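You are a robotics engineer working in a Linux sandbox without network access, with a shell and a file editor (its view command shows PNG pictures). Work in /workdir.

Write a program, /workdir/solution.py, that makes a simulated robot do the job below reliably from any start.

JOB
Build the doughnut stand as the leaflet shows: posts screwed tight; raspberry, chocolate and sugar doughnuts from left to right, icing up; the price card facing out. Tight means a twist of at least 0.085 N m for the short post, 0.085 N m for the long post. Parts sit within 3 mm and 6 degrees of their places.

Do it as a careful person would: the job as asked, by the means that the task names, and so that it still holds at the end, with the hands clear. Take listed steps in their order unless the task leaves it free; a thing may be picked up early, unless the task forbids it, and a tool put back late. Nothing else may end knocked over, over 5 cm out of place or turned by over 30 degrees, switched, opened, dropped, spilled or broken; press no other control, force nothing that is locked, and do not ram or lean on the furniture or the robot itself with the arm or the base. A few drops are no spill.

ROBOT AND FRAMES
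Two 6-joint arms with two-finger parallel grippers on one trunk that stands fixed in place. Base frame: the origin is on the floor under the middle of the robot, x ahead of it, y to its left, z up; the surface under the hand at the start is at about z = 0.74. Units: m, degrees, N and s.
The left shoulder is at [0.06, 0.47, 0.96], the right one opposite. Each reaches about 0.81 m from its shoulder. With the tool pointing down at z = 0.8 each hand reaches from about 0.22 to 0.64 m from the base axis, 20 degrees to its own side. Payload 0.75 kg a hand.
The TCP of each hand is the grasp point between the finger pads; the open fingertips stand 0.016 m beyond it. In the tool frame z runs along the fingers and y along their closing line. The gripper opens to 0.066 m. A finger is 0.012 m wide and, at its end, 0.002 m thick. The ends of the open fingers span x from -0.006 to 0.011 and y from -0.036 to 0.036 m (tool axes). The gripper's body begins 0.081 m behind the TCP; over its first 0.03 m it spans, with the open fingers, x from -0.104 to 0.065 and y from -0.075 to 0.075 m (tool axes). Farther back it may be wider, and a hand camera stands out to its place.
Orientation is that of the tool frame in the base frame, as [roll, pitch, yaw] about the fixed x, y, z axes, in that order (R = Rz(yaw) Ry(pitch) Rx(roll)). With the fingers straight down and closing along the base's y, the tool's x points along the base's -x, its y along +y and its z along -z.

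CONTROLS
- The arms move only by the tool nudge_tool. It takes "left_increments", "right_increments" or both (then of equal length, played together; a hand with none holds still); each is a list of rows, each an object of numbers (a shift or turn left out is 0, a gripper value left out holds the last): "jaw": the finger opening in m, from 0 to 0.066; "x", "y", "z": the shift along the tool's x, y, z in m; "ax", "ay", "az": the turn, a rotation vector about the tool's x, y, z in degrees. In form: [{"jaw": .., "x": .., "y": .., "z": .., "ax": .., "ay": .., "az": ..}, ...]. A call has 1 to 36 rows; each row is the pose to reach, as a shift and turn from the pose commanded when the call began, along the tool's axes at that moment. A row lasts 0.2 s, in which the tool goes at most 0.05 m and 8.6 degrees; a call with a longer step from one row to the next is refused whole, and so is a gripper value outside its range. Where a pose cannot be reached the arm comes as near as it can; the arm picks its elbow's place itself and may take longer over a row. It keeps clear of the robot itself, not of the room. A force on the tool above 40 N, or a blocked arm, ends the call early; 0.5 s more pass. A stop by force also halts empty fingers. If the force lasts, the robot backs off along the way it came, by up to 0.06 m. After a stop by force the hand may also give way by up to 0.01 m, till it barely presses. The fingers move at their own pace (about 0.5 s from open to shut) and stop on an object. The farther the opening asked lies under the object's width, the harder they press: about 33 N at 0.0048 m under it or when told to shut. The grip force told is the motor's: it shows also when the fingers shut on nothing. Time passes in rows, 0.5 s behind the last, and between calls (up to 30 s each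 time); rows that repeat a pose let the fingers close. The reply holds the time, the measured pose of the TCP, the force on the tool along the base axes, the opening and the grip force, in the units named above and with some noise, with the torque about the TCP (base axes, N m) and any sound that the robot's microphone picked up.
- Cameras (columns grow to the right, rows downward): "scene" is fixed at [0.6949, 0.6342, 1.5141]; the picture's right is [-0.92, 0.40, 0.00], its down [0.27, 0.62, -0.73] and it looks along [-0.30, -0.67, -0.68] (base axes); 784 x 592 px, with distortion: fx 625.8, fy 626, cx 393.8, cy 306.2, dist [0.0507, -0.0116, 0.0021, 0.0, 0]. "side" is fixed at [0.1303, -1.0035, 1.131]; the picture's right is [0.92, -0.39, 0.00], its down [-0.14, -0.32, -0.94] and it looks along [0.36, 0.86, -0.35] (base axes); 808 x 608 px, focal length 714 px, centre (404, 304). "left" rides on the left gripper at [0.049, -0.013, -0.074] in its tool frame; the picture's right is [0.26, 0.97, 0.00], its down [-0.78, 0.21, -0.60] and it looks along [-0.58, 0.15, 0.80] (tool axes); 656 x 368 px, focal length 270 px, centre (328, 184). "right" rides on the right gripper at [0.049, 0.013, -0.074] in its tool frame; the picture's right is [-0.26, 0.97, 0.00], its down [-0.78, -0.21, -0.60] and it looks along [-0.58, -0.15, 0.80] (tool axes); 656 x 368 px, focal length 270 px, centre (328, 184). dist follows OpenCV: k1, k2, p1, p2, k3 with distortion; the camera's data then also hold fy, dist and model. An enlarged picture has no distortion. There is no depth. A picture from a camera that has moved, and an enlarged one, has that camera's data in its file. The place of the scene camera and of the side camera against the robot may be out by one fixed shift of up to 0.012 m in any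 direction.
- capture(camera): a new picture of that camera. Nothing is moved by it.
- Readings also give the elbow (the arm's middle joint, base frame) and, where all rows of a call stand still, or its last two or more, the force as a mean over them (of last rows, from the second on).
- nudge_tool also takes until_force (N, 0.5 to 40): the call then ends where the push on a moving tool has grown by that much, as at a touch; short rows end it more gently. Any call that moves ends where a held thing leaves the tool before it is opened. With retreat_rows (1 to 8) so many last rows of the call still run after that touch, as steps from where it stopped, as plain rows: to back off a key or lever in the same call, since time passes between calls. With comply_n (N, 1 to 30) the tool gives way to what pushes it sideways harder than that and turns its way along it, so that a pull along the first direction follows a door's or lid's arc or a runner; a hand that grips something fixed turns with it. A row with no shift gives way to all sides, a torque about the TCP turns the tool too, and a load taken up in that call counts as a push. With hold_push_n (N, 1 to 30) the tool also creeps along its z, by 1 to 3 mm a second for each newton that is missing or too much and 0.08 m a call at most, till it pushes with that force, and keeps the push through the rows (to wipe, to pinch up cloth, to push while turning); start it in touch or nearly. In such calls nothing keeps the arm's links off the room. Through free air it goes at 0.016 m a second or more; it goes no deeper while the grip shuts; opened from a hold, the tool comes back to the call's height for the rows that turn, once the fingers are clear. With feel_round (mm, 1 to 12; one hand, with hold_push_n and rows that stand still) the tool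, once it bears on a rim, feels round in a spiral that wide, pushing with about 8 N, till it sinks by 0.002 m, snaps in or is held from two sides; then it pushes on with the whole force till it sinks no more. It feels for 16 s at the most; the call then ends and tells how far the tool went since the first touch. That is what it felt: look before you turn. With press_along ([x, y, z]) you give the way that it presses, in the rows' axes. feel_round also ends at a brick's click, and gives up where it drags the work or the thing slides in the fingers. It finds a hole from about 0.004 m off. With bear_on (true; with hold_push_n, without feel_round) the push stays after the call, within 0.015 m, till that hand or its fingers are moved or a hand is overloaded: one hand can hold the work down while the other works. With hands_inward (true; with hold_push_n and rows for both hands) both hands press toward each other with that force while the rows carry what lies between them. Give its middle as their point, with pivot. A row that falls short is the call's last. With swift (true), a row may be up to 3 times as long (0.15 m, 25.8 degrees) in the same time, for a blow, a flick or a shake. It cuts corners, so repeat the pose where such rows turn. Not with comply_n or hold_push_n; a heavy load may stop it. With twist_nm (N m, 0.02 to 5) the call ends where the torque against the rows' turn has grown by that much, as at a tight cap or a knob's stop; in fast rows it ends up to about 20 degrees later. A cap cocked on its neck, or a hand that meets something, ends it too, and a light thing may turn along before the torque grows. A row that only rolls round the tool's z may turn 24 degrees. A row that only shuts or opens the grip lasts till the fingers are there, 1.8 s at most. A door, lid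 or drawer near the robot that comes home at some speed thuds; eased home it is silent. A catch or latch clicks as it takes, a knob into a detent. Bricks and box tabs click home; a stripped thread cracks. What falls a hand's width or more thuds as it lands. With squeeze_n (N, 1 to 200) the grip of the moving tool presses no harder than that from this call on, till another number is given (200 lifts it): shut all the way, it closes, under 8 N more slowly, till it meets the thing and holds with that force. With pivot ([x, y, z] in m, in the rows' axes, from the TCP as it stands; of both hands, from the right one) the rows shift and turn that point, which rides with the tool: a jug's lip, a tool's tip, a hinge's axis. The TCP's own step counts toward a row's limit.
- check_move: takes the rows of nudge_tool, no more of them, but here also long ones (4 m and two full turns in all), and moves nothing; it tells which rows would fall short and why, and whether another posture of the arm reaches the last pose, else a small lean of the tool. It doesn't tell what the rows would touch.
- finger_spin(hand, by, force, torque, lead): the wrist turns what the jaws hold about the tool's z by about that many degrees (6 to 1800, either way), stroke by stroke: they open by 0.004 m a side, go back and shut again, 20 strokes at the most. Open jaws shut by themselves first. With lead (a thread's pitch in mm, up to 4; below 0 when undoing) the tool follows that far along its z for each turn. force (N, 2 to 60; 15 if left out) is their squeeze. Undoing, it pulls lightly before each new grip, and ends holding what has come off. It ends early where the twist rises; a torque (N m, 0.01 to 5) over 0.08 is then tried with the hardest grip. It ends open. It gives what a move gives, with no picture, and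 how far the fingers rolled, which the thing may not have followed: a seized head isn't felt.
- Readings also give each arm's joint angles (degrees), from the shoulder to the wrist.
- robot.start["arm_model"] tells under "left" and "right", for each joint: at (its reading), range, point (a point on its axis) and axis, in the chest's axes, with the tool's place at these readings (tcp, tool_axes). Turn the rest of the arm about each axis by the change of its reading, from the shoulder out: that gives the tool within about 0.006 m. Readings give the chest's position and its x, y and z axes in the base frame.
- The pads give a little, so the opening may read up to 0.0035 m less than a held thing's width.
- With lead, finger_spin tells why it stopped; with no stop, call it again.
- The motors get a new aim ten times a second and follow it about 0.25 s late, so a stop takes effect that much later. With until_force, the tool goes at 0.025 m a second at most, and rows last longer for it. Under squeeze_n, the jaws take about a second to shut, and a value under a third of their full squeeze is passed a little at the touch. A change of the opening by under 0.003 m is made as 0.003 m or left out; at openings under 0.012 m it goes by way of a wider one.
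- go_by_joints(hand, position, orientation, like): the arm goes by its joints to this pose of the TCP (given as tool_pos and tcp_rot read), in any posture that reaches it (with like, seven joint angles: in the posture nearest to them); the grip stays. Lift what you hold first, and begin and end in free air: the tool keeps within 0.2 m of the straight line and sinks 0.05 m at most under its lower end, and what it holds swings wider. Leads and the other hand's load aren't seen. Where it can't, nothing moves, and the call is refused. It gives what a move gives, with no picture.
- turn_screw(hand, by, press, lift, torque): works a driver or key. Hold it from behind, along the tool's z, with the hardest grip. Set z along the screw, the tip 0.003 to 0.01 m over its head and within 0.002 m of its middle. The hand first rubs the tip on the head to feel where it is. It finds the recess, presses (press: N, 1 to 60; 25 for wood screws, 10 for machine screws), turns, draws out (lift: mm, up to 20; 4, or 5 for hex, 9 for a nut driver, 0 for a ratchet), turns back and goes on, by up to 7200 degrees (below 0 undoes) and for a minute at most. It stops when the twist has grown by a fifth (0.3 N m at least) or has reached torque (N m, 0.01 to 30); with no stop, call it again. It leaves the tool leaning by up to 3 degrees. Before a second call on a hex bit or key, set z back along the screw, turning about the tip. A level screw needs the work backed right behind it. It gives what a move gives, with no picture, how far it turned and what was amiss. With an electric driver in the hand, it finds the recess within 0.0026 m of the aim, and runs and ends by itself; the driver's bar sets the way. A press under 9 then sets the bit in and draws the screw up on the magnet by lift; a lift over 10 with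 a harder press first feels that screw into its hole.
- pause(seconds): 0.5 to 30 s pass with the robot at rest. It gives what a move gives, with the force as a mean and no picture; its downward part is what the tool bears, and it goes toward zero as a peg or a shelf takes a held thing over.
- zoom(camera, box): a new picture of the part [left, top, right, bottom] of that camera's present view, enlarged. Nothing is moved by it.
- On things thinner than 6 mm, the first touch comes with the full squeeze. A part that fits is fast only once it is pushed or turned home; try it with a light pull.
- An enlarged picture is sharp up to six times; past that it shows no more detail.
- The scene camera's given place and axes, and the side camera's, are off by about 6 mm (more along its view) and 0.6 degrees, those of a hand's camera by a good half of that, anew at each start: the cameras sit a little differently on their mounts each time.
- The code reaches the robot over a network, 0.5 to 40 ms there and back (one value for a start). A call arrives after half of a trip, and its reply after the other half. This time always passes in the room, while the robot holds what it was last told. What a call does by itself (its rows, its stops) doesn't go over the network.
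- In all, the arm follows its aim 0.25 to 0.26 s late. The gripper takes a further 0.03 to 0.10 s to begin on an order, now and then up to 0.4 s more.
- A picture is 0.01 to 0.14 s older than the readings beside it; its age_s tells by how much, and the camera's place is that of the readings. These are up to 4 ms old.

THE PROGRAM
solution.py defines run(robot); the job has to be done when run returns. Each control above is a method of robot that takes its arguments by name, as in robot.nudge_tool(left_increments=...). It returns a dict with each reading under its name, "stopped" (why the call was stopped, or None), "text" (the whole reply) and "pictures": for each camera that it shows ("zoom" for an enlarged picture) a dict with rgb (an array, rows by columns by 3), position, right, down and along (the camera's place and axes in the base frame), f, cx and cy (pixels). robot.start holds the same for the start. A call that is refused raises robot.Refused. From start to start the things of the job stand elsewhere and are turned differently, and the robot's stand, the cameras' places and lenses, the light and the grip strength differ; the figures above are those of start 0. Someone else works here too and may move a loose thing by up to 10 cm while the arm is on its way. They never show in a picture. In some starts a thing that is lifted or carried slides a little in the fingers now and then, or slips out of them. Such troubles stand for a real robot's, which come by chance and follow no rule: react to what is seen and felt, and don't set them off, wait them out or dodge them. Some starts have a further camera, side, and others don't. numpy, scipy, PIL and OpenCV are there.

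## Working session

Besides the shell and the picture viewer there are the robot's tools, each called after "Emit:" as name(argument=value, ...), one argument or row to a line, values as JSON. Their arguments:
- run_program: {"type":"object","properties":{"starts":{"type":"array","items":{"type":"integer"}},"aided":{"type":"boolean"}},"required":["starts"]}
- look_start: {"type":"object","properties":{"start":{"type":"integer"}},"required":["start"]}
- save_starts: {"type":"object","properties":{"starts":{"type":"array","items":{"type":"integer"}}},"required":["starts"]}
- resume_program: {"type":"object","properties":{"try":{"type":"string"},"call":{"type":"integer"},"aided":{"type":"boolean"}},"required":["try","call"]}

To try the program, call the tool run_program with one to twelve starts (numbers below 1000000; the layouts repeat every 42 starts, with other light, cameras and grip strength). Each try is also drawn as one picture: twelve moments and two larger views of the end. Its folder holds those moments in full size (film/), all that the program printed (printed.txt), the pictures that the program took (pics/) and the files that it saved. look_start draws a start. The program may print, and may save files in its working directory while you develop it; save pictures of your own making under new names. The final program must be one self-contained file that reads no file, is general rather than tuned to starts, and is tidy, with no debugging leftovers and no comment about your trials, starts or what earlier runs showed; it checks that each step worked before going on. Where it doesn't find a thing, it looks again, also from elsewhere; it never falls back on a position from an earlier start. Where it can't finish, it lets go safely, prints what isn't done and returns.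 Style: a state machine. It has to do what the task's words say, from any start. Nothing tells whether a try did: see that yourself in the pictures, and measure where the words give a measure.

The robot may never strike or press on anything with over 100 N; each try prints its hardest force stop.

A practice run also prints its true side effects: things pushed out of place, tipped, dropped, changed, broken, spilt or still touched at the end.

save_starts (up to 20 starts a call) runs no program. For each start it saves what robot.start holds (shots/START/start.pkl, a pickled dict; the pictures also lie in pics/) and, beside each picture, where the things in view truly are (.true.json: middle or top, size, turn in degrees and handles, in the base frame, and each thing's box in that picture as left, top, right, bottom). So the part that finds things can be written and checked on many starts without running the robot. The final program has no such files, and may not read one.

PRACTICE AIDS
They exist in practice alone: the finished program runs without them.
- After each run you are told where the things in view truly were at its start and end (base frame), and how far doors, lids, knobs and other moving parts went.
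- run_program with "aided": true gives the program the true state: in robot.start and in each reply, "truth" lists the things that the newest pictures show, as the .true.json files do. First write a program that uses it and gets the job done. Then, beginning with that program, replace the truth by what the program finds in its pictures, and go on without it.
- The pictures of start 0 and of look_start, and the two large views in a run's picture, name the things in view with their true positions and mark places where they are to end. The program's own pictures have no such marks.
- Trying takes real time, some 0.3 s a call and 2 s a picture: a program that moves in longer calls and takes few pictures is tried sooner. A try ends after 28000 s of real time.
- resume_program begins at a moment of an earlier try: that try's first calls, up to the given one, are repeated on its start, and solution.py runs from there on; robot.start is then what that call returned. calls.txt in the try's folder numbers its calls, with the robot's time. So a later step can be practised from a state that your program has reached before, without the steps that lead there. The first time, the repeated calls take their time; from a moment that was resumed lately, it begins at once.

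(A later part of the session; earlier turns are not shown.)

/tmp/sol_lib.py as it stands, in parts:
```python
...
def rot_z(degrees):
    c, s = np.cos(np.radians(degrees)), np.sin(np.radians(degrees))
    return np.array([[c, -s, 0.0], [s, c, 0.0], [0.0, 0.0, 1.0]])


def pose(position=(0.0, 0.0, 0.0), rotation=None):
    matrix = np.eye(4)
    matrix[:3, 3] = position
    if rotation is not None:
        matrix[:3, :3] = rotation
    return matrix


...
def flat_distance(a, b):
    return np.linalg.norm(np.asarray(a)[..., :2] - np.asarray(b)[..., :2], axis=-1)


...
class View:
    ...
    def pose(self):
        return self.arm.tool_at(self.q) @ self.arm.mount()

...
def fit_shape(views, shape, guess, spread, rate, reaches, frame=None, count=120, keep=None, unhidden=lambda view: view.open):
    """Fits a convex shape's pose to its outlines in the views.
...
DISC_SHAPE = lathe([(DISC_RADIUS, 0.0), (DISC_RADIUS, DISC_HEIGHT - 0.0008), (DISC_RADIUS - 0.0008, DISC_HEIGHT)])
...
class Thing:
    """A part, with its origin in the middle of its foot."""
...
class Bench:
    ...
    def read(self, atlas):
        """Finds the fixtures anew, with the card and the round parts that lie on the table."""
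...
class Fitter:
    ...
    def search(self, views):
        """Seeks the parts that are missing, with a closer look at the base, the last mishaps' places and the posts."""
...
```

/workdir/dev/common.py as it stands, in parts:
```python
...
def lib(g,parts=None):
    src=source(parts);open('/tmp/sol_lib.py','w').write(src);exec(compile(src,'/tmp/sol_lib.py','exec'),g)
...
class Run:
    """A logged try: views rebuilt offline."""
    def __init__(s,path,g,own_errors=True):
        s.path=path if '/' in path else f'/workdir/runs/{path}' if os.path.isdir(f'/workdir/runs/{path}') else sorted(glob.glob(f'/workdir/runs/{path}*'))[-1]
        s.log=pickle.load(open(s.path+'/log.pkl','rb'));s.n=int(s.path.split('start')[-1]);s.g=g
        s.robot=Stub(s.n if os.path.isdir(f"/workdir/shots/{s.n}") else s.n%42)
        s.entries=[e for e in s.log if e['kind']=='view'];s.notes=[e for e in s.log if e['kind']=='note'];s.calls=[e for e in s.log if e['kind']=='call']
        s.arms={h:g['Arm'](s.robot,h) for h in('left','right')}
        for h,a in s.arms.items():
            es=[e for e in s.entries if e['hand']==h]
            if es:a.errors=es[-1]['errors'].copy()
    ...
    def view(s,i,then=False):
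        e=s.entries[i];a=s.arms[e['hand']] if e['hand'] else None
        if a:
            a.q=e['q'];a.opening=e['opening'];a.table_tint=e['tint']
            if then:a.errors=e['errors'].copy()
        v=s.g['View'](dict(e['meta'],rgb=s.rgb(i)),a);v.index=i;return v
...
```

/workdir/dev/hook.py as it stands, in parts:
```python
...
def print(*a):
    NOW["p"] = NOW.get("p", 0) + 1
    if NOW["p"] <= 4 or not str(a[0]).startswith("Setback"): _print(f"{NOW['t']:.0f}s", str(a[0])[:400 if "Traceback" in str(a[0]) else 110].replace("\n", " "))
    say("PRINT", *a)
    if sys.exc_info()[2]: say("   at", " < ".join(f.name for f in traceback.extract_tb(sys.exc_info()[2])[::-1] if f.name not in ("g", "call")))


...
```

View /workdir/out/d96.png

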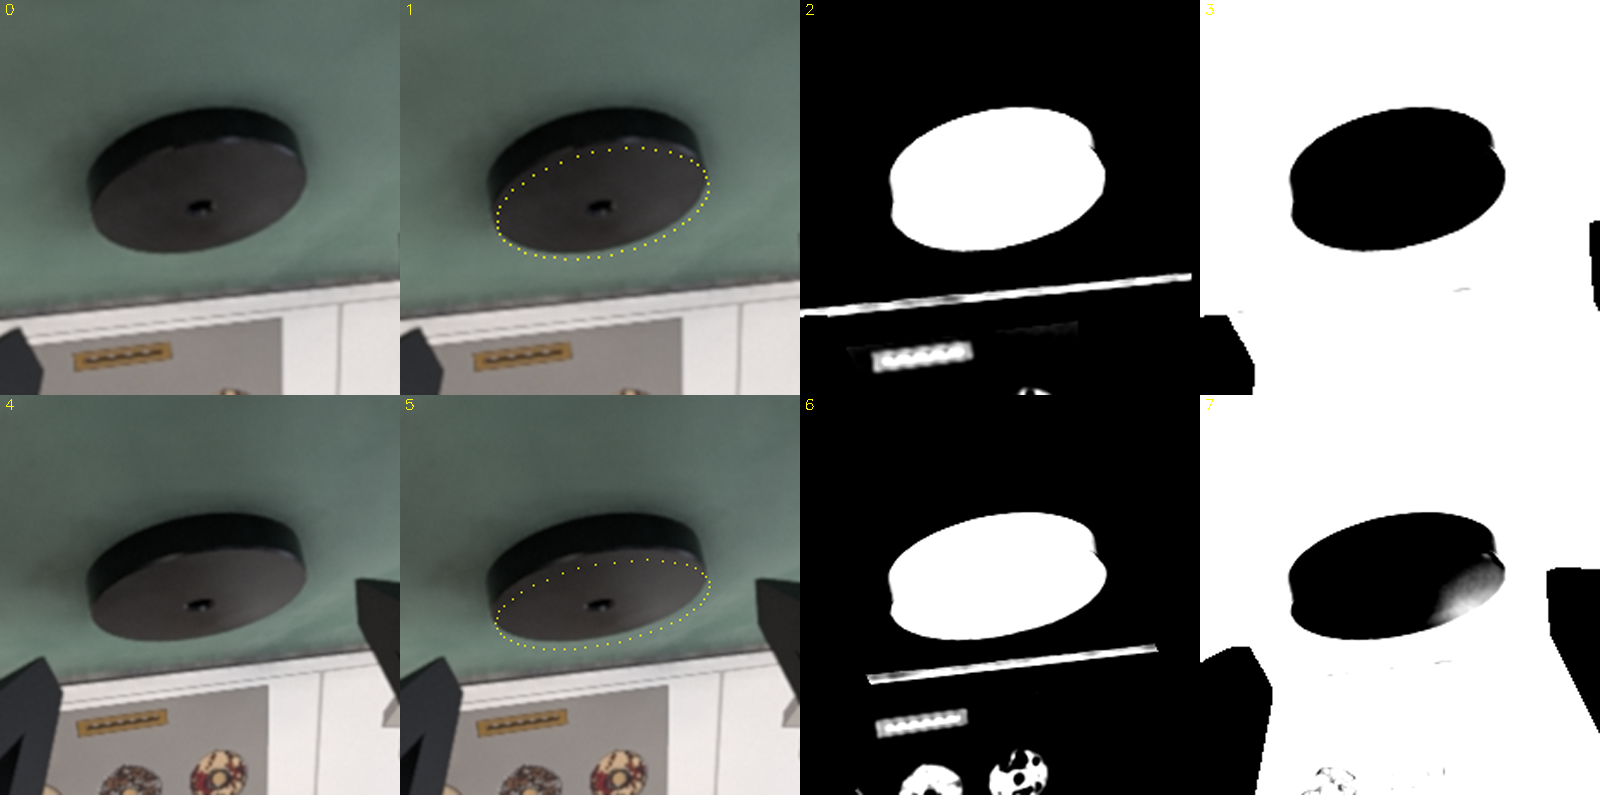

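```bash
cd /workdir/dev && cat > t162.py <<'EOF'
import glob,re,numpy as np
rows=[]
for p in sorted(glob.glob('/workdir/runs/0[3-6]*/trace.txt')):
    if int(p.split('/')[-2][:3])<37:continue
    L=open(p).read().splitlines()
    for i,l in enumerate(L):
        m=re.search(r'v(\d+) pick (\w+) (\w+) \[(.*?)\] tilt (-?\d+) az (-?\d+)',l)
        if not m or m[3]=='card':continue
        fits=[];held=None;res=None
        for k in L[i+1:i+8]:
            f=re.search(r'fit \w+ +\[(.*?)\] s([\d.]+)',k)
            if f:fits.append((np.array(f[1].split(),float)[:3],float(f[2])))
            h=re.search(r'held \w+ \[(.*?)\]',k)
            if h:held=np.array(h[1].split(),float)
            if 'picked' in k or 'Setback' in k:res=k.split(None,3)[3];break
        if len(fits)==2:rows.append((p.split('/')[-2],int(m[1]),m[2],m[3],m[4],int(m[5]),fits,held,res))
import collections
for kind in('disc','ring'):
    for t in sorted({r[5] for r in rows}):
        s=[r for r in rows if (r[3]=='disc')==(kind=='disc') and r[5]==t]
        if not s:continue
        d2=np.array([np.hypot(*r[6][1][0][:2]) for r in s]);hx=np.array([r[7][0] for r in s if r[7] is not None])
        print(kind,t,len(s),'second fit rms %.1f max %.1f'%(np.sqrt((d2**2).mean()),d2.max()),'held x',hx.size and '%.1f sd %.1f max %.1f'%(hx.mean(),hx.std(),np.abs(hx).max()),'fails',sum('Setback' in (r[8] or '') for r in s))
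for r in rows:
    if r[3]=='disc' and r[5]>=35 or 'missed' in (r[8] or ''):print(r[:6],[(list(f),s) for f,s in r[6]].__repr__().replace('np.float64',''),r[7],r[8])
EOF
python3 t162.py | cut -c1-260; grep -n "def fitting_tilts" -A12 ../src/65_plan.py; grep -n "def plan_pick" -A32 ../src/65_plan.py;  grep -n "def plan_ferry" -A60 ../src/65_plan.py
```

```text
disc 0 302 second fit rms 0.5 max 2.6 held x -0.3 sd 0.8 max 3.2 fails 19
disc 4 1 second fit rms 0.4 max 0.4 held x -1.5 sd 0.0 max 1.5 fails 0
disc 10 65 second fit rms 0.4 max 0.9 held x -0.6 sd 0.7 max 1.9 fails 3
disc 20 26 second fit rms 0.6 max 1.3 held x -0.7 sd 1.0 max 3.4 fails 0
disc 30 22 second fit rms 0.7 max 1.4 held x -0.7 sd 1.1 max 3.7 fails 1
disc 38 24 second fit rms 0.7 max 1.6 held x -0.8 sd 0.8 max 2.7 fails 5
disc 45 7 second fit rms 2.0 max 4.2 held x -0.8 sd 0.7 max 1.9 fails 1
disc 50 1 second fit rms 5.1 max 5.1 held x 0.6 sd 0.0 max 0.6 fails 0
ring 0 624 second fit rms 0.4 max 1.5 held x -0.4 sd 0.9 max 4.8 fails 6
ring 6 1 second fit rms 0.2 max 0.2 held x -1.2 sd 0.0 max 1.2 fails 0
ring 10 355 second fit rms 0.5 max 2.1 held x -0.5 sd 0.9 max 3.0 fails 6
ring 11 1 second fit rms 0.2 max 0.2 held x -0.3 sd 0.0 max 0.3 fails 0
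ring 13 1 second fit rms 0.5 max 0.5 held x -0.8 sd 0.0 max 0.8 fails 0
ring 18 1 second fit rms 0.3 max 0.3 held x 0.3 sd 0.0 max 0.3 fails 0
ring 20 197 second fit rms 0.6 max 2.2 held x -0.5 sd 0.9 max 5.2 fails 3
ring 30 54 second fit rms 0.8 max 2.1 held x -0.7 sd 0.7 max 2.3 fails 1
ring 38 10 second fit rms 0.9 max 2.1 held x -0.4 sd 0.7 max 1.5 fails 0
ring 45 5 second fit rms 0.4 max 0.7 held x -0.6 sd 0.7 max 1.7 fails 0
ring 50 5 second fit rms 0.9 max 1.4 held x 1.4 sd 1.1 max 3.1 fails 0
('037_start12', 55, 'right', 'disc', '660. -84. 740.', 45) [([(-0.7), (-4.0), (-0.1)], 0.89), ([(-0.6), (-0.4), (-0.1)], 0.87)] [-0.  -0.   0.1] picked True 0.0551 32.9
('037_start13', 44, 'left', 'disc', '616.  56. 740.', 38) [([(6.4), (-2.2), (0.0)], 1.0), ([(0.0), (0.0), (-0.0)], 1.0)] [-0.6  0.3 -0.1] picked True 0.0554 22.0
('037_start27', 62, 'left', 'disc', '740. 248. 740.', 45) [([(7.5), (2.7), (0.1)], 0.95), ([(1.8), (-0.4), (0.1)], 0.64)] [-1.2  0.6 -0.1] picked True 0.056 33.2
('038_start20', 179, 'right', 'disc', '616. -32. 740.', 38) [([(1.4), (-2.1), (-0.1)], 0.98), ([(0.6), (0.5), (-0.1)], 1.0)] None PRINT Setback in DISCS: dropped on purpose
('038_start20', 209, 'right', 'disc', '616. -32. 740.', 38) [([(2.3), (-1.9), (-0.1)], 1.0), ([(0.6), (0.2), (-0.0)], 1.0)] [-0.8 -0.5 -0.1] picked True 0.0568 33.1
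('039_start13', 53, 'left', 'disc', '616.  56. 740.', 38) [([(5.9), (-1.9), (-0.1)], 1.0), ([(0.4), (0.1), (-0.1)], 1.0)] [-0.7  0.2 -0. ] picked True 0.0554 21.8
('039_start14', 50, 'left', 'disc', '644. 128. 740.', 38) [([(5.0), (2.1), (-0.1)], 0.93), ([(-0.9), (0.2), (-0.1)], 0.88)] [-1.1 -0.   0.1] picked True 0.0552 32.6
('039_start20', 92, 'right', 'disc', '616. -32. 740.', 38) [([(3.3), (-0.9), (-0.0)], 1.0), ([(-0.2), (0.2), (0.0)], 1.0)] [-2.2 -2.7 -0.3] picked True 0.0568 33.0
('039_start20', 118, 'right', 'disc', '616. -32. 740.', 38) [([(4.6), (0.7), (-0.0)], 1.0), ([(0.2), (-0.2), (0.0)], 1.0)] [-0.  -0.2 -0.2] picked True 0.0568 32.8
('039_start27', 202, 'left', 'disc', '740. 248. 740.', 45) [([(7.4), (2.5), (0.1)], 0.82), ([(1.5), (-0.3), (0.1)], 0.71)] [-1.1  0.5 -0.1] picked True 0.056 32.3
('039_start5', 131, 'left', 'disc', '612. 152. 740.', 38) [([(0.8), (-0.8), (-0.1)], 0.96), ([(-0.1), (-0.3), (-0.1)], 0.95)] None PRINT Setback in DISCS: dropped on purpose
('039_start5', 162, 'left', 'disc', '616. 148. 740.', 38) [([(-0.8), (2.8), (-0.1)], 0.93), ([(0.1), (0.1), (-0.1)], 0.91)] [-1.2 -0.5  0.2] picked True 0.0551 33.0
('045_start42', 92, 'left', 'disc', '572.  40. 740.', 38) [([(2.8), (1.5), (-0.1)], 1.0), ([(0.0), (-0.1), (-0.1)], 0.91)] [-0.5 -0.1  0.2] picked True 0.0554 33.1
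('049_start42', 74, 'left', 'disc', '572.  40. 740.', 38) [([(3.3), (1.5), (-0.1)], 0.98), ([(-0.5), (-0.0), (-0.1)], 0.97)] [-0.1  0.1  0.2] picked True 0.0552 33.2
('054_start42', 61, 'left', 'disc', '572.  40. 740.', 38) [([(2.8), (1.0), (-0.1)], 1.0), ([(-0.4), (0.1), (-0.1)], 0.93)] [-1.   0.1  0.2] picked True 0.0554 32.7
('054_start47', 88, 'left', 'disc', '612. 152. 740.', 38) [([(0.9), (-0.1), (-0.1)], 0.96), ([(-1.5), (0.6), (-0.1)], 0.84)] [-0.9 -0.9  0.1] picked True 0.0552 33.4
('054_start54', 61, 'right', 'disc', '660. -84. 740.', 45) [([(-0.7), (-4.9), (-0.1)], 0.86), ([(-0.8), (-0.2), (-0.1)], 0.84)] [-1.9 -0.1  0.2] picked True 0.0554 21.5
('054_start55', 59, 'left', 'disc', '624.  68. 740.', 38) [([(6.4), (-1.9), (0.0)], 1.0), ([(-0.4), (-0.4), (-0.0)], 1.0)] [-0.4  0.6 -0.1] picked True 0.0551 33.1
('055_start55', 53, 'left', 'disc', '616.  56. 740.', 38) [([(6.9), (-2.5), (0.1)], 1.0), ([(1.0), (-0.3), (0.1)], 0.96)] [-0.2 -0.  -0.1] picked True 0.0554 32.3
('057_start65', 43, 'left', 'disc', ' 452. -112.  740.', 38) [([(0.2), (0.0), (-0.1)], 1.0), ([(-0.3), (0.7), (-0.1)], 1.0)] [-1.6 -0.4  0.1] picked True 0.0551 33.0
('057_start67', 51, 'left', 'disc', '648.  60. 740.', 45) [([(3.4), (1.4), (-0.1)], 0.91), ([(-1.2), (0.6), (-0.1)], 0.87)] [ 0.3 -0.1  0.1] picked True 0.0551 31.4
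('057_start69', 117, 'left', 'disc', '740. 248. 740.', 45) [([(7.3), (1.8), (0.1)], 1.0), ([(0.9), (-0.1), (0.1)], 0.96)] [-0.8  0.  -0. ] picked True 0.0569 33.0
('058_start89', 54, 'left', 'disc', '612. 152. 740.', 38) [([(0.3), (0.3), (-0.1)], 0.89), ([(0.0), (0.0), (0.0)], 0.0)] None PRINT Setback in DISCS: the disc is not where it was
('058_start89', 88, 'left', 'disc', '629.9 211.9 740. ', 38) [([(-4.3), (-0.8), (-0.1)], 0.86), ([(-1.5), (-0.2), (-0.1)], 0.8)] None PRINT Setback in DISCS: the fingers missed the disc
('058_start89', 122, 'left', 'disc', '664.2 209.8 740. ', 38) [([(-5.9), (-0.2), (-0.1)], 0.66), ([(-0.3), (-0.2), (-0.1)], 0.71)] [ 0.7 -1.2  0.3] picked True 0.0553 27.9
('058_start96', 88, 'right', 'disc', '656. -88. 740.', 38) [([(3.7), (-0.5), (-0.1)], 0.85), ([(0.0), (0.0), (0.0)], 0.0)] None PRINT Setback in DISCS: the disc is not where it was
('058_start96', 181, 'right', 'disc', ' 708.2 -127.3  740. ', 50) [([(-1.1), (-0.1), (0.0)], 0.49), ([(-4.9), (1.5), (0.0)], 0.53)] [ 0.6 -0.1  0.3] picked True 0.0554 21.4
('059_start96', 88, 'right', 'disc', '656. -88. 740.', 38) [([(3.5), (-1.3), (-0.1)], 0.85), ([(-1.4), (-0.1), (-0.1)], 0.8)] [-0.9  0.2  0.1] picked True 0.0554 21.5
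('059_start97', 53, 'left', 'disc', '616.  52. 740.', 38) [([(6.0), (1.3), (-0.0)], 1.0), ([(0.2), (-0.5), (-0.0)], 1.0)] [-0.3 -0.1  0.1] picked True 0.0552 26.0
('059_start98', 50, 'left', 'disc', '648. 128. 740.', 38) [([(-0.1), (3.4), (-0.1)], 0.88), ([(-0.5), (0.5), (-0.1)], 0.88)] [-1.  -0.8  0.3] picked True 0.0551 33.1
('064_start32', 297, 'left', 'disc', '636.  88. 740.', 38) [([(4.3), (-1.1), (0.1)], 1.0), ([(0.6), (-0.0), (0.1)], 0.95)] [-2.7  0.1 -0.3] picked True 0.056 22.9
('064_start96', 60, 'right', 'disc', '660. -84. 740.', 45) [([(-0.6), (-4.3), (-0.1)], 0.89), ([(-4.0), (-1.4), (-0.1)], 0.78)] None PRINT Setback in DISCS: the fingers missed the disc
83:def fitting_tilts(thing):
84-    """The tilts of the hand with which a part can be fitted, or turned over."""
85-    return {"card": (0, -12, 12, 24), "disc": TILTS[:2], OVERTURNED: TILTS[-1:]}.get(thing.kind, TILTS[:-1])
86-
87-
88-def ferry_tilts(thing):
89-    """The tilts of the hand against a part with which it can be set down upright."""
90-    return TILTS if thing.is_upright else TILTS + (-15, -30) if thing.is_round else (45, 55, 65, 75, -45, -55, -65)
91-
92-
93-def plan_fitting(arm, bench, thing, target, hover, caution=1.0):
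94-    """The cost and the tool rotation of a grip with which a part can go straight to its place on the stand.
95-
39:def plan_pick(arm, bench, thing, tilt, without=(), caution=1.0):
40-    return cheapest(pick_options(arm, bench, thing, tilt, without, caution))
41-
42-
43-def unseen_marble(arm, tool, stand):
44-    """The share of the marble that the hand's camera misses from this tool pose."""
45-    local = apply(inverse(tool @ arm.mount()), stand.place(SLAB_SPOTS))
46-    return np.mean(np.any(np.abs(local[:, :2]) * HAND_FOCAL > local[:, 2:] * HAND_PICTURE / 2, axis=1))
47-
48-
49-def plan_glance(arm, bench):
50-    """A tool pose close to the present one from which more of the marble shows."""
51-    obstacles = bench.obstacles()
52-    tools = [shifted(arm.tool, (x, y, 0.03)) @ pose(rotation=rot_y(tilt))
53-             for x in (-0.03, 0.0, 0.03) for y in (-0.03, 0.0, 0.03) for tilt in (0, 10)]
54-    return cheapest((awkwardness(arm, [tool], arm.opening, obstacles) + 30 * unseen_marble(arm, tool, bench.stand), tool)
55-                    for tool in tools if clearance(apply(tool, moving_points(arm)), obstacles) > 0.01)[1]
56-
57-
58-def plan_put(arm, bench, thing, held, target, hover, on_stand=True, caution=1.0):
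59-    """The cost and the tool pose of the best way to lower a held part on to the target from hover above it.
60-
61-    A part may be let go a little above its place, where the hand would meet the table or the post's top.
62-    """
63-    obstacles = bench.obstacles(but=[thing], under=target[:3, 3])
64-    if not on_stand:
65-        target = shifted(target, max(0.0, -apply(inverse(held), hand_points(thing.release_jaw))[:, 2].min()) * UP)
66-
67-    def option(spin):
68-        tool = target @ pose(rotation=rot_z(spin)) @ inverse(held)
69-        above = shifted(tool, hover * UP)
70-        unseen = unseen_marble(arm, above, bench.stand) if on_stand else 0.0
71-        for drop in (0.0, 0.006, 0.012, 0.018) if on_stand and thing.is_ring else (0.0,):
205:def plan_ferry(arms, bench, thing, receiver, keep_off=(), caution=1.0):
206-    """How to move a part to a free spot that suits the receiving arm: arm, tool rotation and spot."""
207-    spots = Spots(bench, thing, receiver, keep_off)
208-
209-    def option(arm, tilt):
210-        cost, rotation = plan_pick(arm, bench, thing, tilt, caution=caution)
211-        if rotation is None:
212-            return np.inf, None
213-        put, spot = spots.best(arm, thing.in_grip(thing.grip_pose(rotation)))
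214-        return cost + put + abs(tilt) / 20, (arm, rotation, spot)
215-
216-    return cheapest(option(arm, tilt) for arm in arms for tilt in ferry_tilts(thing))
217-
218-
219-def nearest_arm(arms, place):
220-    return min(arms, key=lambda arm: flat_distance(arm.shoulder, place))
221-
222-
223-def plan_clearing(arms, bench, thing, caution):
224-    """The cost of a ferry for a neighbour that keeps the hands from this part, and the neighbour with that ferry."""
225-    def ease(without):
226-        return min(plan_pick(arm, bench, thing, tilt, without=without, caution=caution)[0]
227-                   for arm in arms for tilt in ferry_tilts(thing))
228-
229-    def option(other):
230-        keep_off = [prism(thing.place, TABLE, radius=0.12)]
231-        cost, plan = plan_ferry(arms, bench, other, nearest_arm(arms, other.place), keep_off, caution)
232-        return cost + 10 * other.moves, plan and (other, *plan)
233-
234-    in_the_way = sorted((other for other in bench.things if other is not thing and other.kind != "card"
235-                         and flat_distance(other.place, thing.place) < 0.16),
236-                        key=lambda other: -flat_distance(other.place, thing.place))
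237-    for other in list(in_the_way):
238-        if ease([rest for rest in in_the_way if rest is not other]) < np.inf:
239-            in_the_way.remove(other)
240-    return cheapest(map(option, in_the_way)) if ease(in_the_way) < np.inf else (np.inf, None)
241-
242-
243-def plan_detour(arms, bench, things, receiver):
244-    """A ferry that brings one of these parts within the receiving arm's grasp; with narrow margins if need be."""
245-    for caution in (1.0, 0.1):
246-        options = [(cost + 3 * thing.moves, (thing, *plan))
247-                   for thing in things if thing.kind != "card" and thing.moves < MOST_MOVES
248-                   for cost, plan in [plan_ferry(arms, bench, thing, receiver, caution=caution)] if plan]
249-        ferry = cheapest(options or [plan_clearing(arms, bench, thing, caution) for thing in things])[1]
250-        if ferry is not None:
251-            return ferry
252-    return None
253-
254-
255-# ---------------------------------------------------------------- planning: how to drag the base into reach
256-# Places on the table and the slab's turn are complex numbers here.
257-DRAG_STEP, DRAG_RADIUS = 0.01, 0.11     # the radius sets how readily the slab turns when it is pulled
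258-DRAG_GRIPS = [(turn, tilt) for tilt in (0, 20, 35) for turn in (90, -90, 60, -60, 120, -120)]
259-SLAB_RIM = np.array([x + 1j * y for x, y, _ in block(-SLAB / 2, SLAB / 2, 0.03)
260-                     if np.isclose(abs(x), SLAB[0] / 2) or np.isclose(abs(y), SLAB[1] / 2)])
261-SLAB_RIM = np.unique(SLAB_RIM)
262-
263-
264-def planar(points):
265-    return np.asarray(points)[..., 0] + 1j * np.asarray(points)[..., 1]
```

```bash
cd /workdir/dev && nproc && cat > t163.py <<'EOF'
from common import *
import re,multiprocessing as mp
lib(globals())
def one(p):
    d=os.path.dirname(p);out=[]
    if not os.path.exists(d+'/log.pkl'):return out
    L=open(p).read().splitlines();R=None
    for i,l in enumerate(L):
        m=re.search(r'c(\d+) v(\d+) pick (\w+) (\w+) \[(.*?)\] tilt (-?\d+) az (-?\d+)',l)
        if not m or m[4]!='disc' or int(m[6])<20:continue
        if 'fit' not in L[i+2] or 's0.00' in L[i+2]:continue
        try:
            R=R or Run(d,globals())
            vs=[R.view(int(m[2])+k,then=True) for k in(1,2)]
        except Exception as e:continue
        guess=pose(np.array(m[5].split(),float)/1e3)
        tr=[np.array(x['centre']) for c in R.calls[int(m[1])+1:int(m[1])+4] for x in c['truth'] or [] if 'disc' in x['name']]
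        tr=min(tr,key=lambda c:flat_distance(c,guess[:3,3])) if tr else None
        if tr is None:continue
        az=rot_z(int(m[7]));th=Thing('disc',guess);res=[]
        for sz,both,keep in((0.0001,0,1),(0.003,0,1),(0.003,1,1),(0.003,0,0),(0.003,1,0)):
            sp=(0.01,0.01,sz,0.01,0.01,0.01);k=th.is_clear if keep else None
            f,s=fit_shape(vs[:1],DISC_SHAPE,guess,sp,rate_disc,(0.012,0.005,0.002,0.0015),keep=k)
            f=pose(np.r_[f[:2,3],guess[2,3]])
            f,s=fit_shape(vs[0 if both else 1:],DISC_SHAPE,f,sp,rate_disc,(0.005,0.002,0.0015),keep=k)
            e=az.T@(f[:3,3]-np.r_[tr[:2],guess[2,3]])*1e3
            res.append('%5.1f %4.1f %4.1f s%.2f'%(*e,s))
        out.append((int(m[6]),d.split('/')[-1].replace('start',''),' | '.join(res)))
    return out
ps=[p for p in sorted(glob.glob('/workdir/runs/0[3-6]*/trace.txt')) if int(p.split('/')[-2][:3])>=37]
with mp.Pool(3) as pool:
    for r in sorted(sum(pool.map(one,ps,1),[])):print('%2d %-8s %s'%r)
EOF
OMP_NUM_THREADS=1 timeout 550 python3 t163.py
```

```text
2
20 057_62    -3.1  0.6 -0.0 s0.98 |  -2.8  0.6 -0.2 s0.98 |  -3.3  0.5 -0.2 s0.99 |  -2.8  0.5 -0.2 s0.95 |  -2.9  0.4 -0.4 s0.96
20 057_71    -2.3 -3.3  0.1 s1.00 |  -3.2 -3.4  0.8 s1.00 |  -3.0 -3.5  0.7 s1.00 |  -2.9 -3.4  0.6 s0.93 |  -2.7 -3.4  0.4 s0.95
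20 058_71    -2.4 -3.4  0.1 s1.00 |  -3.1 -3.6  0.6 s1.00 |  -3.0 -3.5  0.6 s1.00 |  -2.8 -3.5  0.5 s0.94 |  -2.7 -3.4  0.4 s0.96
20 058_73    -0.1 -8.3  0.0 s1.00 |  -0.4 -8.4  0.2 s1.00 |   0.1 -8.3 -0.0 s1.00 |   0.1 -8.3 -0.1 s0.99 |   0.5 -8.3 -0.3 s1.00
20 058_92    -2.6  4.0 -0.1 s0.95 |  -0.3  4.3 -1.9 s1.00 |  -0.2  4.2 -2.0 s1.00 |  -0.1  4.3 -2.1 s0.96 |  -0.1  4.2 -2.1 s0.97
20 058_96     2.3  0.7  0.1 s1.00 |   1.0  0.4  1.1 s1.00 |   0.1  0.3  1.4 s0.98 |   1.3  0.5  1.0 s0.94 |   1.1  0.4  0.8 s0.92
20 059_92    -2.4  3.7 -0.1 s0.98 |  -0.8  4.0 -1.4 s1.00 |  -0.7  3.9 -1.6 s1.00 |  -0.7  4.0 -1.5 s0.92 |  -0.5  4.0 -1.8 s0.95
20 059_96     0.4  0.5  0.0 s1.00 |   0.1  0.5  0.3 s1.00 |   0.1  0.7  0.4 s1.00 |   0.5  0.5 -0.0 s0.93 |   0.5  0.7  0.1 s0.95
20 059_99    -0.2 -2.6 -0.1 s1.00 |   0.2 -2.5 -0.3 s1.00 |   0.3 -2.6 -0.4 s1.00 |   0.5 -2.5 -0.5 s0.94 |   0.6 -2.6 -0.6 s0.97
20 059_99    -1.3  0.5  0.0 s1.00 |  -1.6  0.5  0.3 s1.00 |  -1.5  0.3  0.2 s1.00 |  -1.2  0.5  0.0 s0.98 |  -1.2  0.3 -0.1 s0.97
20 064_87     0.8 -2.0  0.1 s0.95 |  -0.4 -2.0  1.2 s1.00 |  -1.4 -1.8  1.4 s1.00 |  -0.4 -2.0  1.1 s0.97 |  -0.8 -1.9  1.2 s0.97
20 064_87     2.0  0.4 -0.1 s1.00 |   2.7  0.5 -0.7 s1.00 |   2.4  0.3 -0.7 s1.00 |   2.8  0.5 -0.8 s0.87 |   2.8  0.4 -1.0 s0.93
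20 064_96     0.7  0.7  0.0 s1.00 |   0.3  0.6  0.3 s1.00 |  -0.2  0.6  0.6 s1.00 |   0.7  0.7  0.1 s0.92 |   0.4  0.7  0.2 s0.96
30 057_66     2.2 -3.0 -0.1 s1.00 |   2.7 -3.0 -0.4 s1.00 |   3.3 -2.9 -0.6 s1.00 |   4.0 -2.8 -1.0 s1.00 |   4.1 -2.8 -1.1 s1.00
30 057_69     4.5 -2.0  0.0 s1.00 |   4.4 -2.0  0.0 s1.00 |   4.1 -2.1 -0.0 s1.00 |   4.7 -1.9 -0.1 s0.97 |   4.8 -2.0 -0.4 s0.98
30 058_84    -3.5  7.6 -0.1 s0.98 |  -1.1  7.9 -1.4 s1.00 |  -0.8  8.0 -1.4 s1.00 |  -0.7  7.9 -1.5 s0.97 |  -0.5  8.0 -1.6 s0.97
30 058_92     1.0 -0.1 -0.1 s1.00 |   2.3 -0.2 -0.9 s1.00 |   2.1 -0.1 -0.9 s1.00 |   2.8 -0.2 -1.1 s0.97 |   2.8 -0.1 -1.3 s0.97
30 059_101   -9.0  1.4 -0.1 s1.00 |  -7.0  1.6 -1.3 s1.00 |  -6.3  2.0 -1.6 s1.00 |  -6.6  1.7 -1.4 s0.92 |  -6.3  2.0 -1.6 s0.94
30 059_92    -0.6  0.3 -0.1 s0.97 |   1.7  0.2 -1.4 s1.00 |   2.4  0.1 -1.6 s1.00 |   2.4  0.1 -1.7 s0.97 |   2.4  0.1 -1.7 s0.98
30 059_98     0.6 -2.4 -0.1 s0.82 |   4.8 -1.8 -2.3 s1.00 |   4.6 -1.9 -2.3 s1.00 |   5.5 -1.8 -2.6 s1.00 |   5.5 -1.8 -2.7 s1.00
30 064_87     0.2 -1.9  0.1 s1.00 |  -0.8 -1.9  0.7 s1.00 |  -0.8 -1.9  0.6 s1.00 |  -0.0 -1.9  0.3 s0.97 |   0.1 -2.0  0.1 s0.98
38 057_65    -4.2  0.8 -0.1 s1.00 |  -2.4  1.1 -0.9 s1.00 |  -1.8  1.0 -1.1 s1.00 |  -1.8  1.3 -1.2 s0.97 |  -1.5  1.1 -1.2 s0.99
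38 058_89    -5.0 -1.7 -0.1 s0.71 |   1.0 -1.5 -2.7 s0.89 |   0.2 -1.5 -2.6 s0.89 |   1.9 -1.4 -3.0 s0.88 |   1.2 -1.4 -2.9 s0.88
38 058_89    -5.0 -2.2 -0.1 s0.82 |   0.9 -1.7 -2.6 s1.00 |   1.2 -1.7 -2.7 s1.00 |   1.9 -1.6 -3.0 s0.92 |   2.0 -1.6 -3.1 s0.95
38 059_96    -6.0 -0.5 -0.1 s0.80 |   1.1 -1.3 -3.1 s1.00 |   0.0 -1.3 -2.7 s0.99 |   1.8 -1.4 -3.3 s1.00 |   1.2 -1.4 -3.1 s1.00
38 059_97     2.9 -3.1 -0.0 s1.00 |   3.2 -3.0 -0.2 s1.00 |   2.8 -3.0 -0.1 s1.00 |   3.2 -3.1 -0.2 s0.98 |   3.2 -2.9 -0.3 s0.99
38 059_98     1.3  0.5 -0.1 s0.88 |   5.3  1.0 -1.7 s1.00 |   5.2  0.8 -1.8 s1.00 |   6.0  1.1 -1.9 s0.97 |   6.0  1.0 -2.1 s0.98
45 057_67     3.8 -0.2 -0.1 s0.87 |   8.5  0.2 -1.5 s1.00 |   8.6  0.2 -1.5 s1.00 |   9.0  0.3 -1.6 s0.96 |   9.4  0.3 -1.8 s0.99
45 057_69     7.2 -2.0  0.1 s0.96 |   5.3 -2.4  0.7 s1.00 |   4.6 -2.4  0.9 s1.00 |   5.2 -2.4  0.7 s0.99 |   5.1 -2.4  0.7 s1.00
45 064_96    -8.4  0.6 -0.1 s0.78 |   0.7 -0.5 -2.8 s1.00 |   2.0 -0.7 -2.9 s1.00 |   2.1 -0.8 -3.1 s1.00 |   2.2 -0.8 -2.9 s1.00
50 058_96    -3.8 -7.1  0.0 s0.55 | -32.8 -7.6  7.4 s0.65 | -19.1 -5.8  3.9 s0.50 |   2.3 -1.2 -3.1 s0.88 |   1.7 -1.2 -3.2 s0.97
```

```bash
cd /workdir && grep -n "drag\|hauled\|Setback\| base \[\|ferry" runs/064_start32/trace.txt | grep -v bench | sed -n 1,80p | cut -c1-170; sed -n 246,275p src/30_arm.py; grep -n "def drag" -A32 src/70_skills.py; grep -n "def lies_flat" -A8 src/60_bench.py
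```

```text
11:178s c94 v42 drag right [-47.6  27.5   0. ] tilt 20
13:204s c113 v43    hauled [542.4 -44.2 793.1] [13.8, -0.9, -7.0] 0.0055
17:209s c118 v44    base [539.5 -65.9] -6
19:209s c118 v44 drag right [-77.9  45.    0. ] tilt 20
21:231s c137 v45    hauled [537.3 -42.5 794.2] [16.9, 1.5, -7.2] 0.0055
25:237s c142 v46    base [535.3 -64.9] -5
27:237s c142 v46 drag right [-69.3  40.    0. ] tilt 20
29:260s c162 v47    hauled [529.4 -41.  789.9] [14.4, -1.1, -9.8] 0.0055
33:267s c167 v48    base [528.2 -62.4] -4
35:267s c167 v48 drag right [-69.3  40.    0. ] tilt 20
37:290s c187 v49    hauled [521.4 -38.4 792.9] [17.4, 2.0, -9.1] 0.0055
41:297s c192 v50    base [521.  -59.8] -3
43:297s c192 v50 drag right [-58.   15.5   0. ] tilt 20
45:331s c224 v51    hauled [502.7 -36.1 796.2] [13.6, 0.2, -5.6] 0.0053
49:338s c229 v52    base [503.8 -57.8] 0
51:338s c229 v52 drag right [-42.4  42.4   0. ] tilt 20
53:355s c242 v53    hauled [503.5 -33.1 791.1] [7.4, -6.0, -10.0] 0.0053
57:361s c247 v54 PRINT Setback in PLACE_BASE: the base does not follow the pull
58:361s c247 v54    at drag < place_base < work
67:456s c305 v79 drag right [-42.4  42.4   0. ] tilt 20
69:475s c319 v80    hauled [501.5 -32.5 791.5] [8.6, -4.5, -8.4] 0.0055
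73:482s c324 v81 PRINT Setback in PLACE_BASE: the base does not follow the pull
74:482s c324 v81    at drag < place_base < work
83:575s c382 v106 drag right [-42.4  42.4   0. ] tilt 20
85:600s c401 v107    hauled [497.1 -28.9 793. ] [8.0, -6.7, -5.8] 0.0053
89:606s c406 v108    base [498.7 -51.6] 2
91:606s c406 v108 drag right [-42.4  42.4   0. ] tilt 20
93:624s c420 v109    hauled [495.8 -27.  791.6] [5.9, -7.6, -4.9] 0.0055
97:630s c425 v110 PRINT Setback in PLACE_BASE: the base does not follow the pull
98:630s c425 v110    at drag < place_base < work
107:726s c483 v135 drag right [-42.4  42.4   0. ] tilt 20
109:747s c499 v136    hauled [493.8 -26.5 791.3] [9.4, -3.7, -9.5] 0.0055
113:753s c504 v137 PRINT Setback in PLACE_BASE: the base does not follow the pull
114:753s c504 v137    at drag < place_base < work
123:848s c562 v162 drag right [-35.4  35.4   0. ] tilt 20
125:873s c583 v163    hauled [490.3 -20.5 794.1] [4.5, -9.2, -8.1] 0.0055
129:880s c588 v164    base [491.2 -44.2] 4
131:880s c588 v164 drag right [-35.4  35.4   0. ] tilt 20
133:902s c607 v165    hauled [485.  -20.2 791.2] [8.0, -6.3, -7.2] 0.0055
137:908s c612 v166 PRINT Setback in PLACE_BASE: the base does not follow the pull
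138:908s c612 v166    at drag < place_base < work
147:1002s c670 v191 drag right [-26.  15.   0.] tilt 20
149:1028s c690 v192    hauled [478.3 -17.9 792.2] [15.1, 0.5, -3.5] 0.0055
153:1034s c695 v193    base [481.4 -39. ] 6
155:1034s c695 v193 drag right [-15.  26.   0.] tilt 20
157:1059s c717 v194    hauled [477.3 -10.1 792.4] [-1.6, -17.6, 0.3] 0.0053
161:1065s c722 v195    base [479.3 -33.2] 7
163:1065s c722 v195 ferry
172:1100s c740 v199 drag right [-49.5  49.5   0. ] tilt 20
174:1127s c758 v200    hauled [474.4  -7.2 793.4] [2.5, -13.2, -5.8] 0.0055
178:1133s c763 v201 PRINT Setback in PLACE_BASE: the base does not follow the pull
179:1133s c763 v201    at drag < place_base < work
188:1228s c821 v226 ferry
197:1262s c840 v230 drag right [-50.   86.6   0. ] tilt 35
199:1285s c855 v231    hauled [469.9  -5.2 794.1] [2.1, -11.7, -1.0] 0.0055
203:1292s c860 v232 PRINT Setback in PLACE_BASE: the base does not follow the pull
204:1292s c860 v232    at drag < place_base < work
213:1386s c918 v257 drag right [-49.5  49.5   0. ] tilt 20
215:1406s c932 v258    hauled [471.7  -3.4 790.9] [4.7, -10.1, -6.8] 0.0055
219:1412s c937 v259 PRINT Setback in PLACE_BASE: the base does not follow the pull
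220:1412s c937 v259    at drag < place_base < work
229:1507s c995 v284 drag left [-25.9  96.6   0. ] tilt 20
231:1542s c1020 v285    hauled [445.9  92.3 791.6] [6.3, -18.2, -1.4] 0.0053
235:1548s c1025 v286    base [454.2  68.5] 5
237:1548s c1025 v286 drag left [-25.   43.3   0. ] tilt 0
239:1568s c1041 v287    hauled [432.3 132.8 792.4] [6.0, -12.3, -5.8] 0.0055
243:1575s c1046 v288    base [434.  109.7] 10
267:1644s c1110 v296 ferry
410:2876s c1693 v327 PRINT Setback in DOUGHNUTS: the raspberry is not where it was
437:3042s c1797 v360 ferry
460:3123s c1843 v370 ferry
484:3200s c1885 v380 ferry
510:3306s c1952 v392 ferry
533:3387s c1998 v402 ferry
557:3465s c2042 v412 ferry
582:3544s c2090 v422 ferry
604:3625s c2135 v432 ferry
627:3708s c2184 v442 ferry

    def haul(self, shift):
        """Pulls a heavy load along a level line, bearing a part of its weight, for as far as the arm's strength goes."""
        start, length = self.tool, np.linalg.norm(shift)
        force, progress = 4.0 * shift / length + 6.0 * UP, []
        while len(progress) < 8 or progress[-1] > progress[-8] + 0.003:
            progress.append((self.tool[:3, 3] - start[:3, 3]) @ shift / length)
            behind, aim = (shifted(start, shift * min(1.0, (progress[-1] + ahead) / length) + 0.002 * UP)
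                           for ahead in (0.0, 0.01))
            origin, q = self.joints_for(behind), self.joints_for(aim)
            if progress[-1] > length - 0.004 or self.opening < 0.001 or origin is None or q is None:
                return
            _, points, axes = self.chain(q)
            free = q - self.lag(q, np.sign(q - origin) * (np.abs(q - origin) > 0.1))
            give = COMPLIANCE[:, None] * np.cross(axes, aim[:3, 3] - points)
            while flat_distance(self.forward(free + give @ force)[:3, 3], self.forward(self.q)[:3, 3]) > MOST_LEAD:
                force[:2] *= 0.95
            self.send(np.linspace(self.command, free + give @ force, 3)[1:])
            force += (200.0, 200.0, 1500.0) * (aim[:3, 3] - self.tool[:3, 3])
            force[2] = np.clip(force[2], -3.0, 20.0)

    # ---- the hand's camera
    def look(self):
        return View(self.robot.capture(camera=self.hand)["pictures"][self.hand], self)


320:    def drag(self, arm, grip, shift):
321-        """Pulls the base along the table by one of its studs."""
322-        self.use(arm)
323-        arm.jaw, before = 0.03, self.stand.pose
324-        self.go(shifted(grip, 0.05 * UP))
325-        grip = self.see_base(arm.look()) @ inverse(before) @ grip
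326-        arm.line(shifted(grip, 0.008 * UP), 0.03)
327-        arm.line(grip, 0.01)
328-        arm.settle(grip, tries=3)
329-        arm.grip(0.0, rows=5)
330-        arm.haul(shift)
331-        arm.grip(0.0, rows=2)
332-        made = arm.tool[:3, 3] - grip[:3, 3]
333-        arm.grip(0.03)
334-        arm.line(shifted(arm.tool, 0.04 * UP))
335-        stud = min(STUDS, key=lambda stud: flat_distance(apply(before, stud), grip[:3, 3]))
336-        centres, turns = dragged(planar(before[:3, 3]), planar(before[:3, 0]), planar(stud), planar(made) / DRAG_STEP / 20)
337-        self.stand.pose = pose((centres[-1].real, centres[-1].imag, MARBLE), rot_z(np.angle(turns[-1], deg=True)))
338-        self.find_base(self.stand.pose)
339-        if np.max(flat_distance(apply(before, STUDS), self.stand.place(STUDS))) < 0.005:
340-            raise Setback("the base does not follow the pull")
341-
342-    # ---- fitting the parts
343-    def plan_seat(self, local, hover):
344-        return plan_put(self.arm, self.bench, self.thing, self.held, self.stand.pose @ pose(local), hover, caution=0.3)
345-
346-    def hover_over(self, local, hover):
347-        """Brings the held part over its place on the stand and looks; gives the part's pose there, as now seen."""
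348-        for _ in range(3):
349-            tool = self.plan_seat(local, hover)[1]
350-            if tool is None:
351-                raise Setback(f"there is no room to fit the {self.thing.kind}")
352-            seat = inverse(self.stand.pose) @ tool @ self.held
70:    def lies_flat(self, thing):
71-        """Whether a round part lies level on the bare table or tray, clear of all that it could lean on."""
72-        gaps = [footprint_gap(thing.place, part) for part in self.obstacles(but=[thing]) if part is not self.tray]
73-        return (thing.pose[2, 2] > 0.998 and thing.place[2] < TRAY + 0.002 and min(gaps) > 0.024
74-                and not -0.008 < footprint_gap(thing.place, self.tray) < 0.028)
75-
76-    def wanted(self, kind):
77-        """How many of a kind the stand still lacks; any doughnut that is not in sight may lie overturned."""
78-        if kind == OVERTURNED:
```

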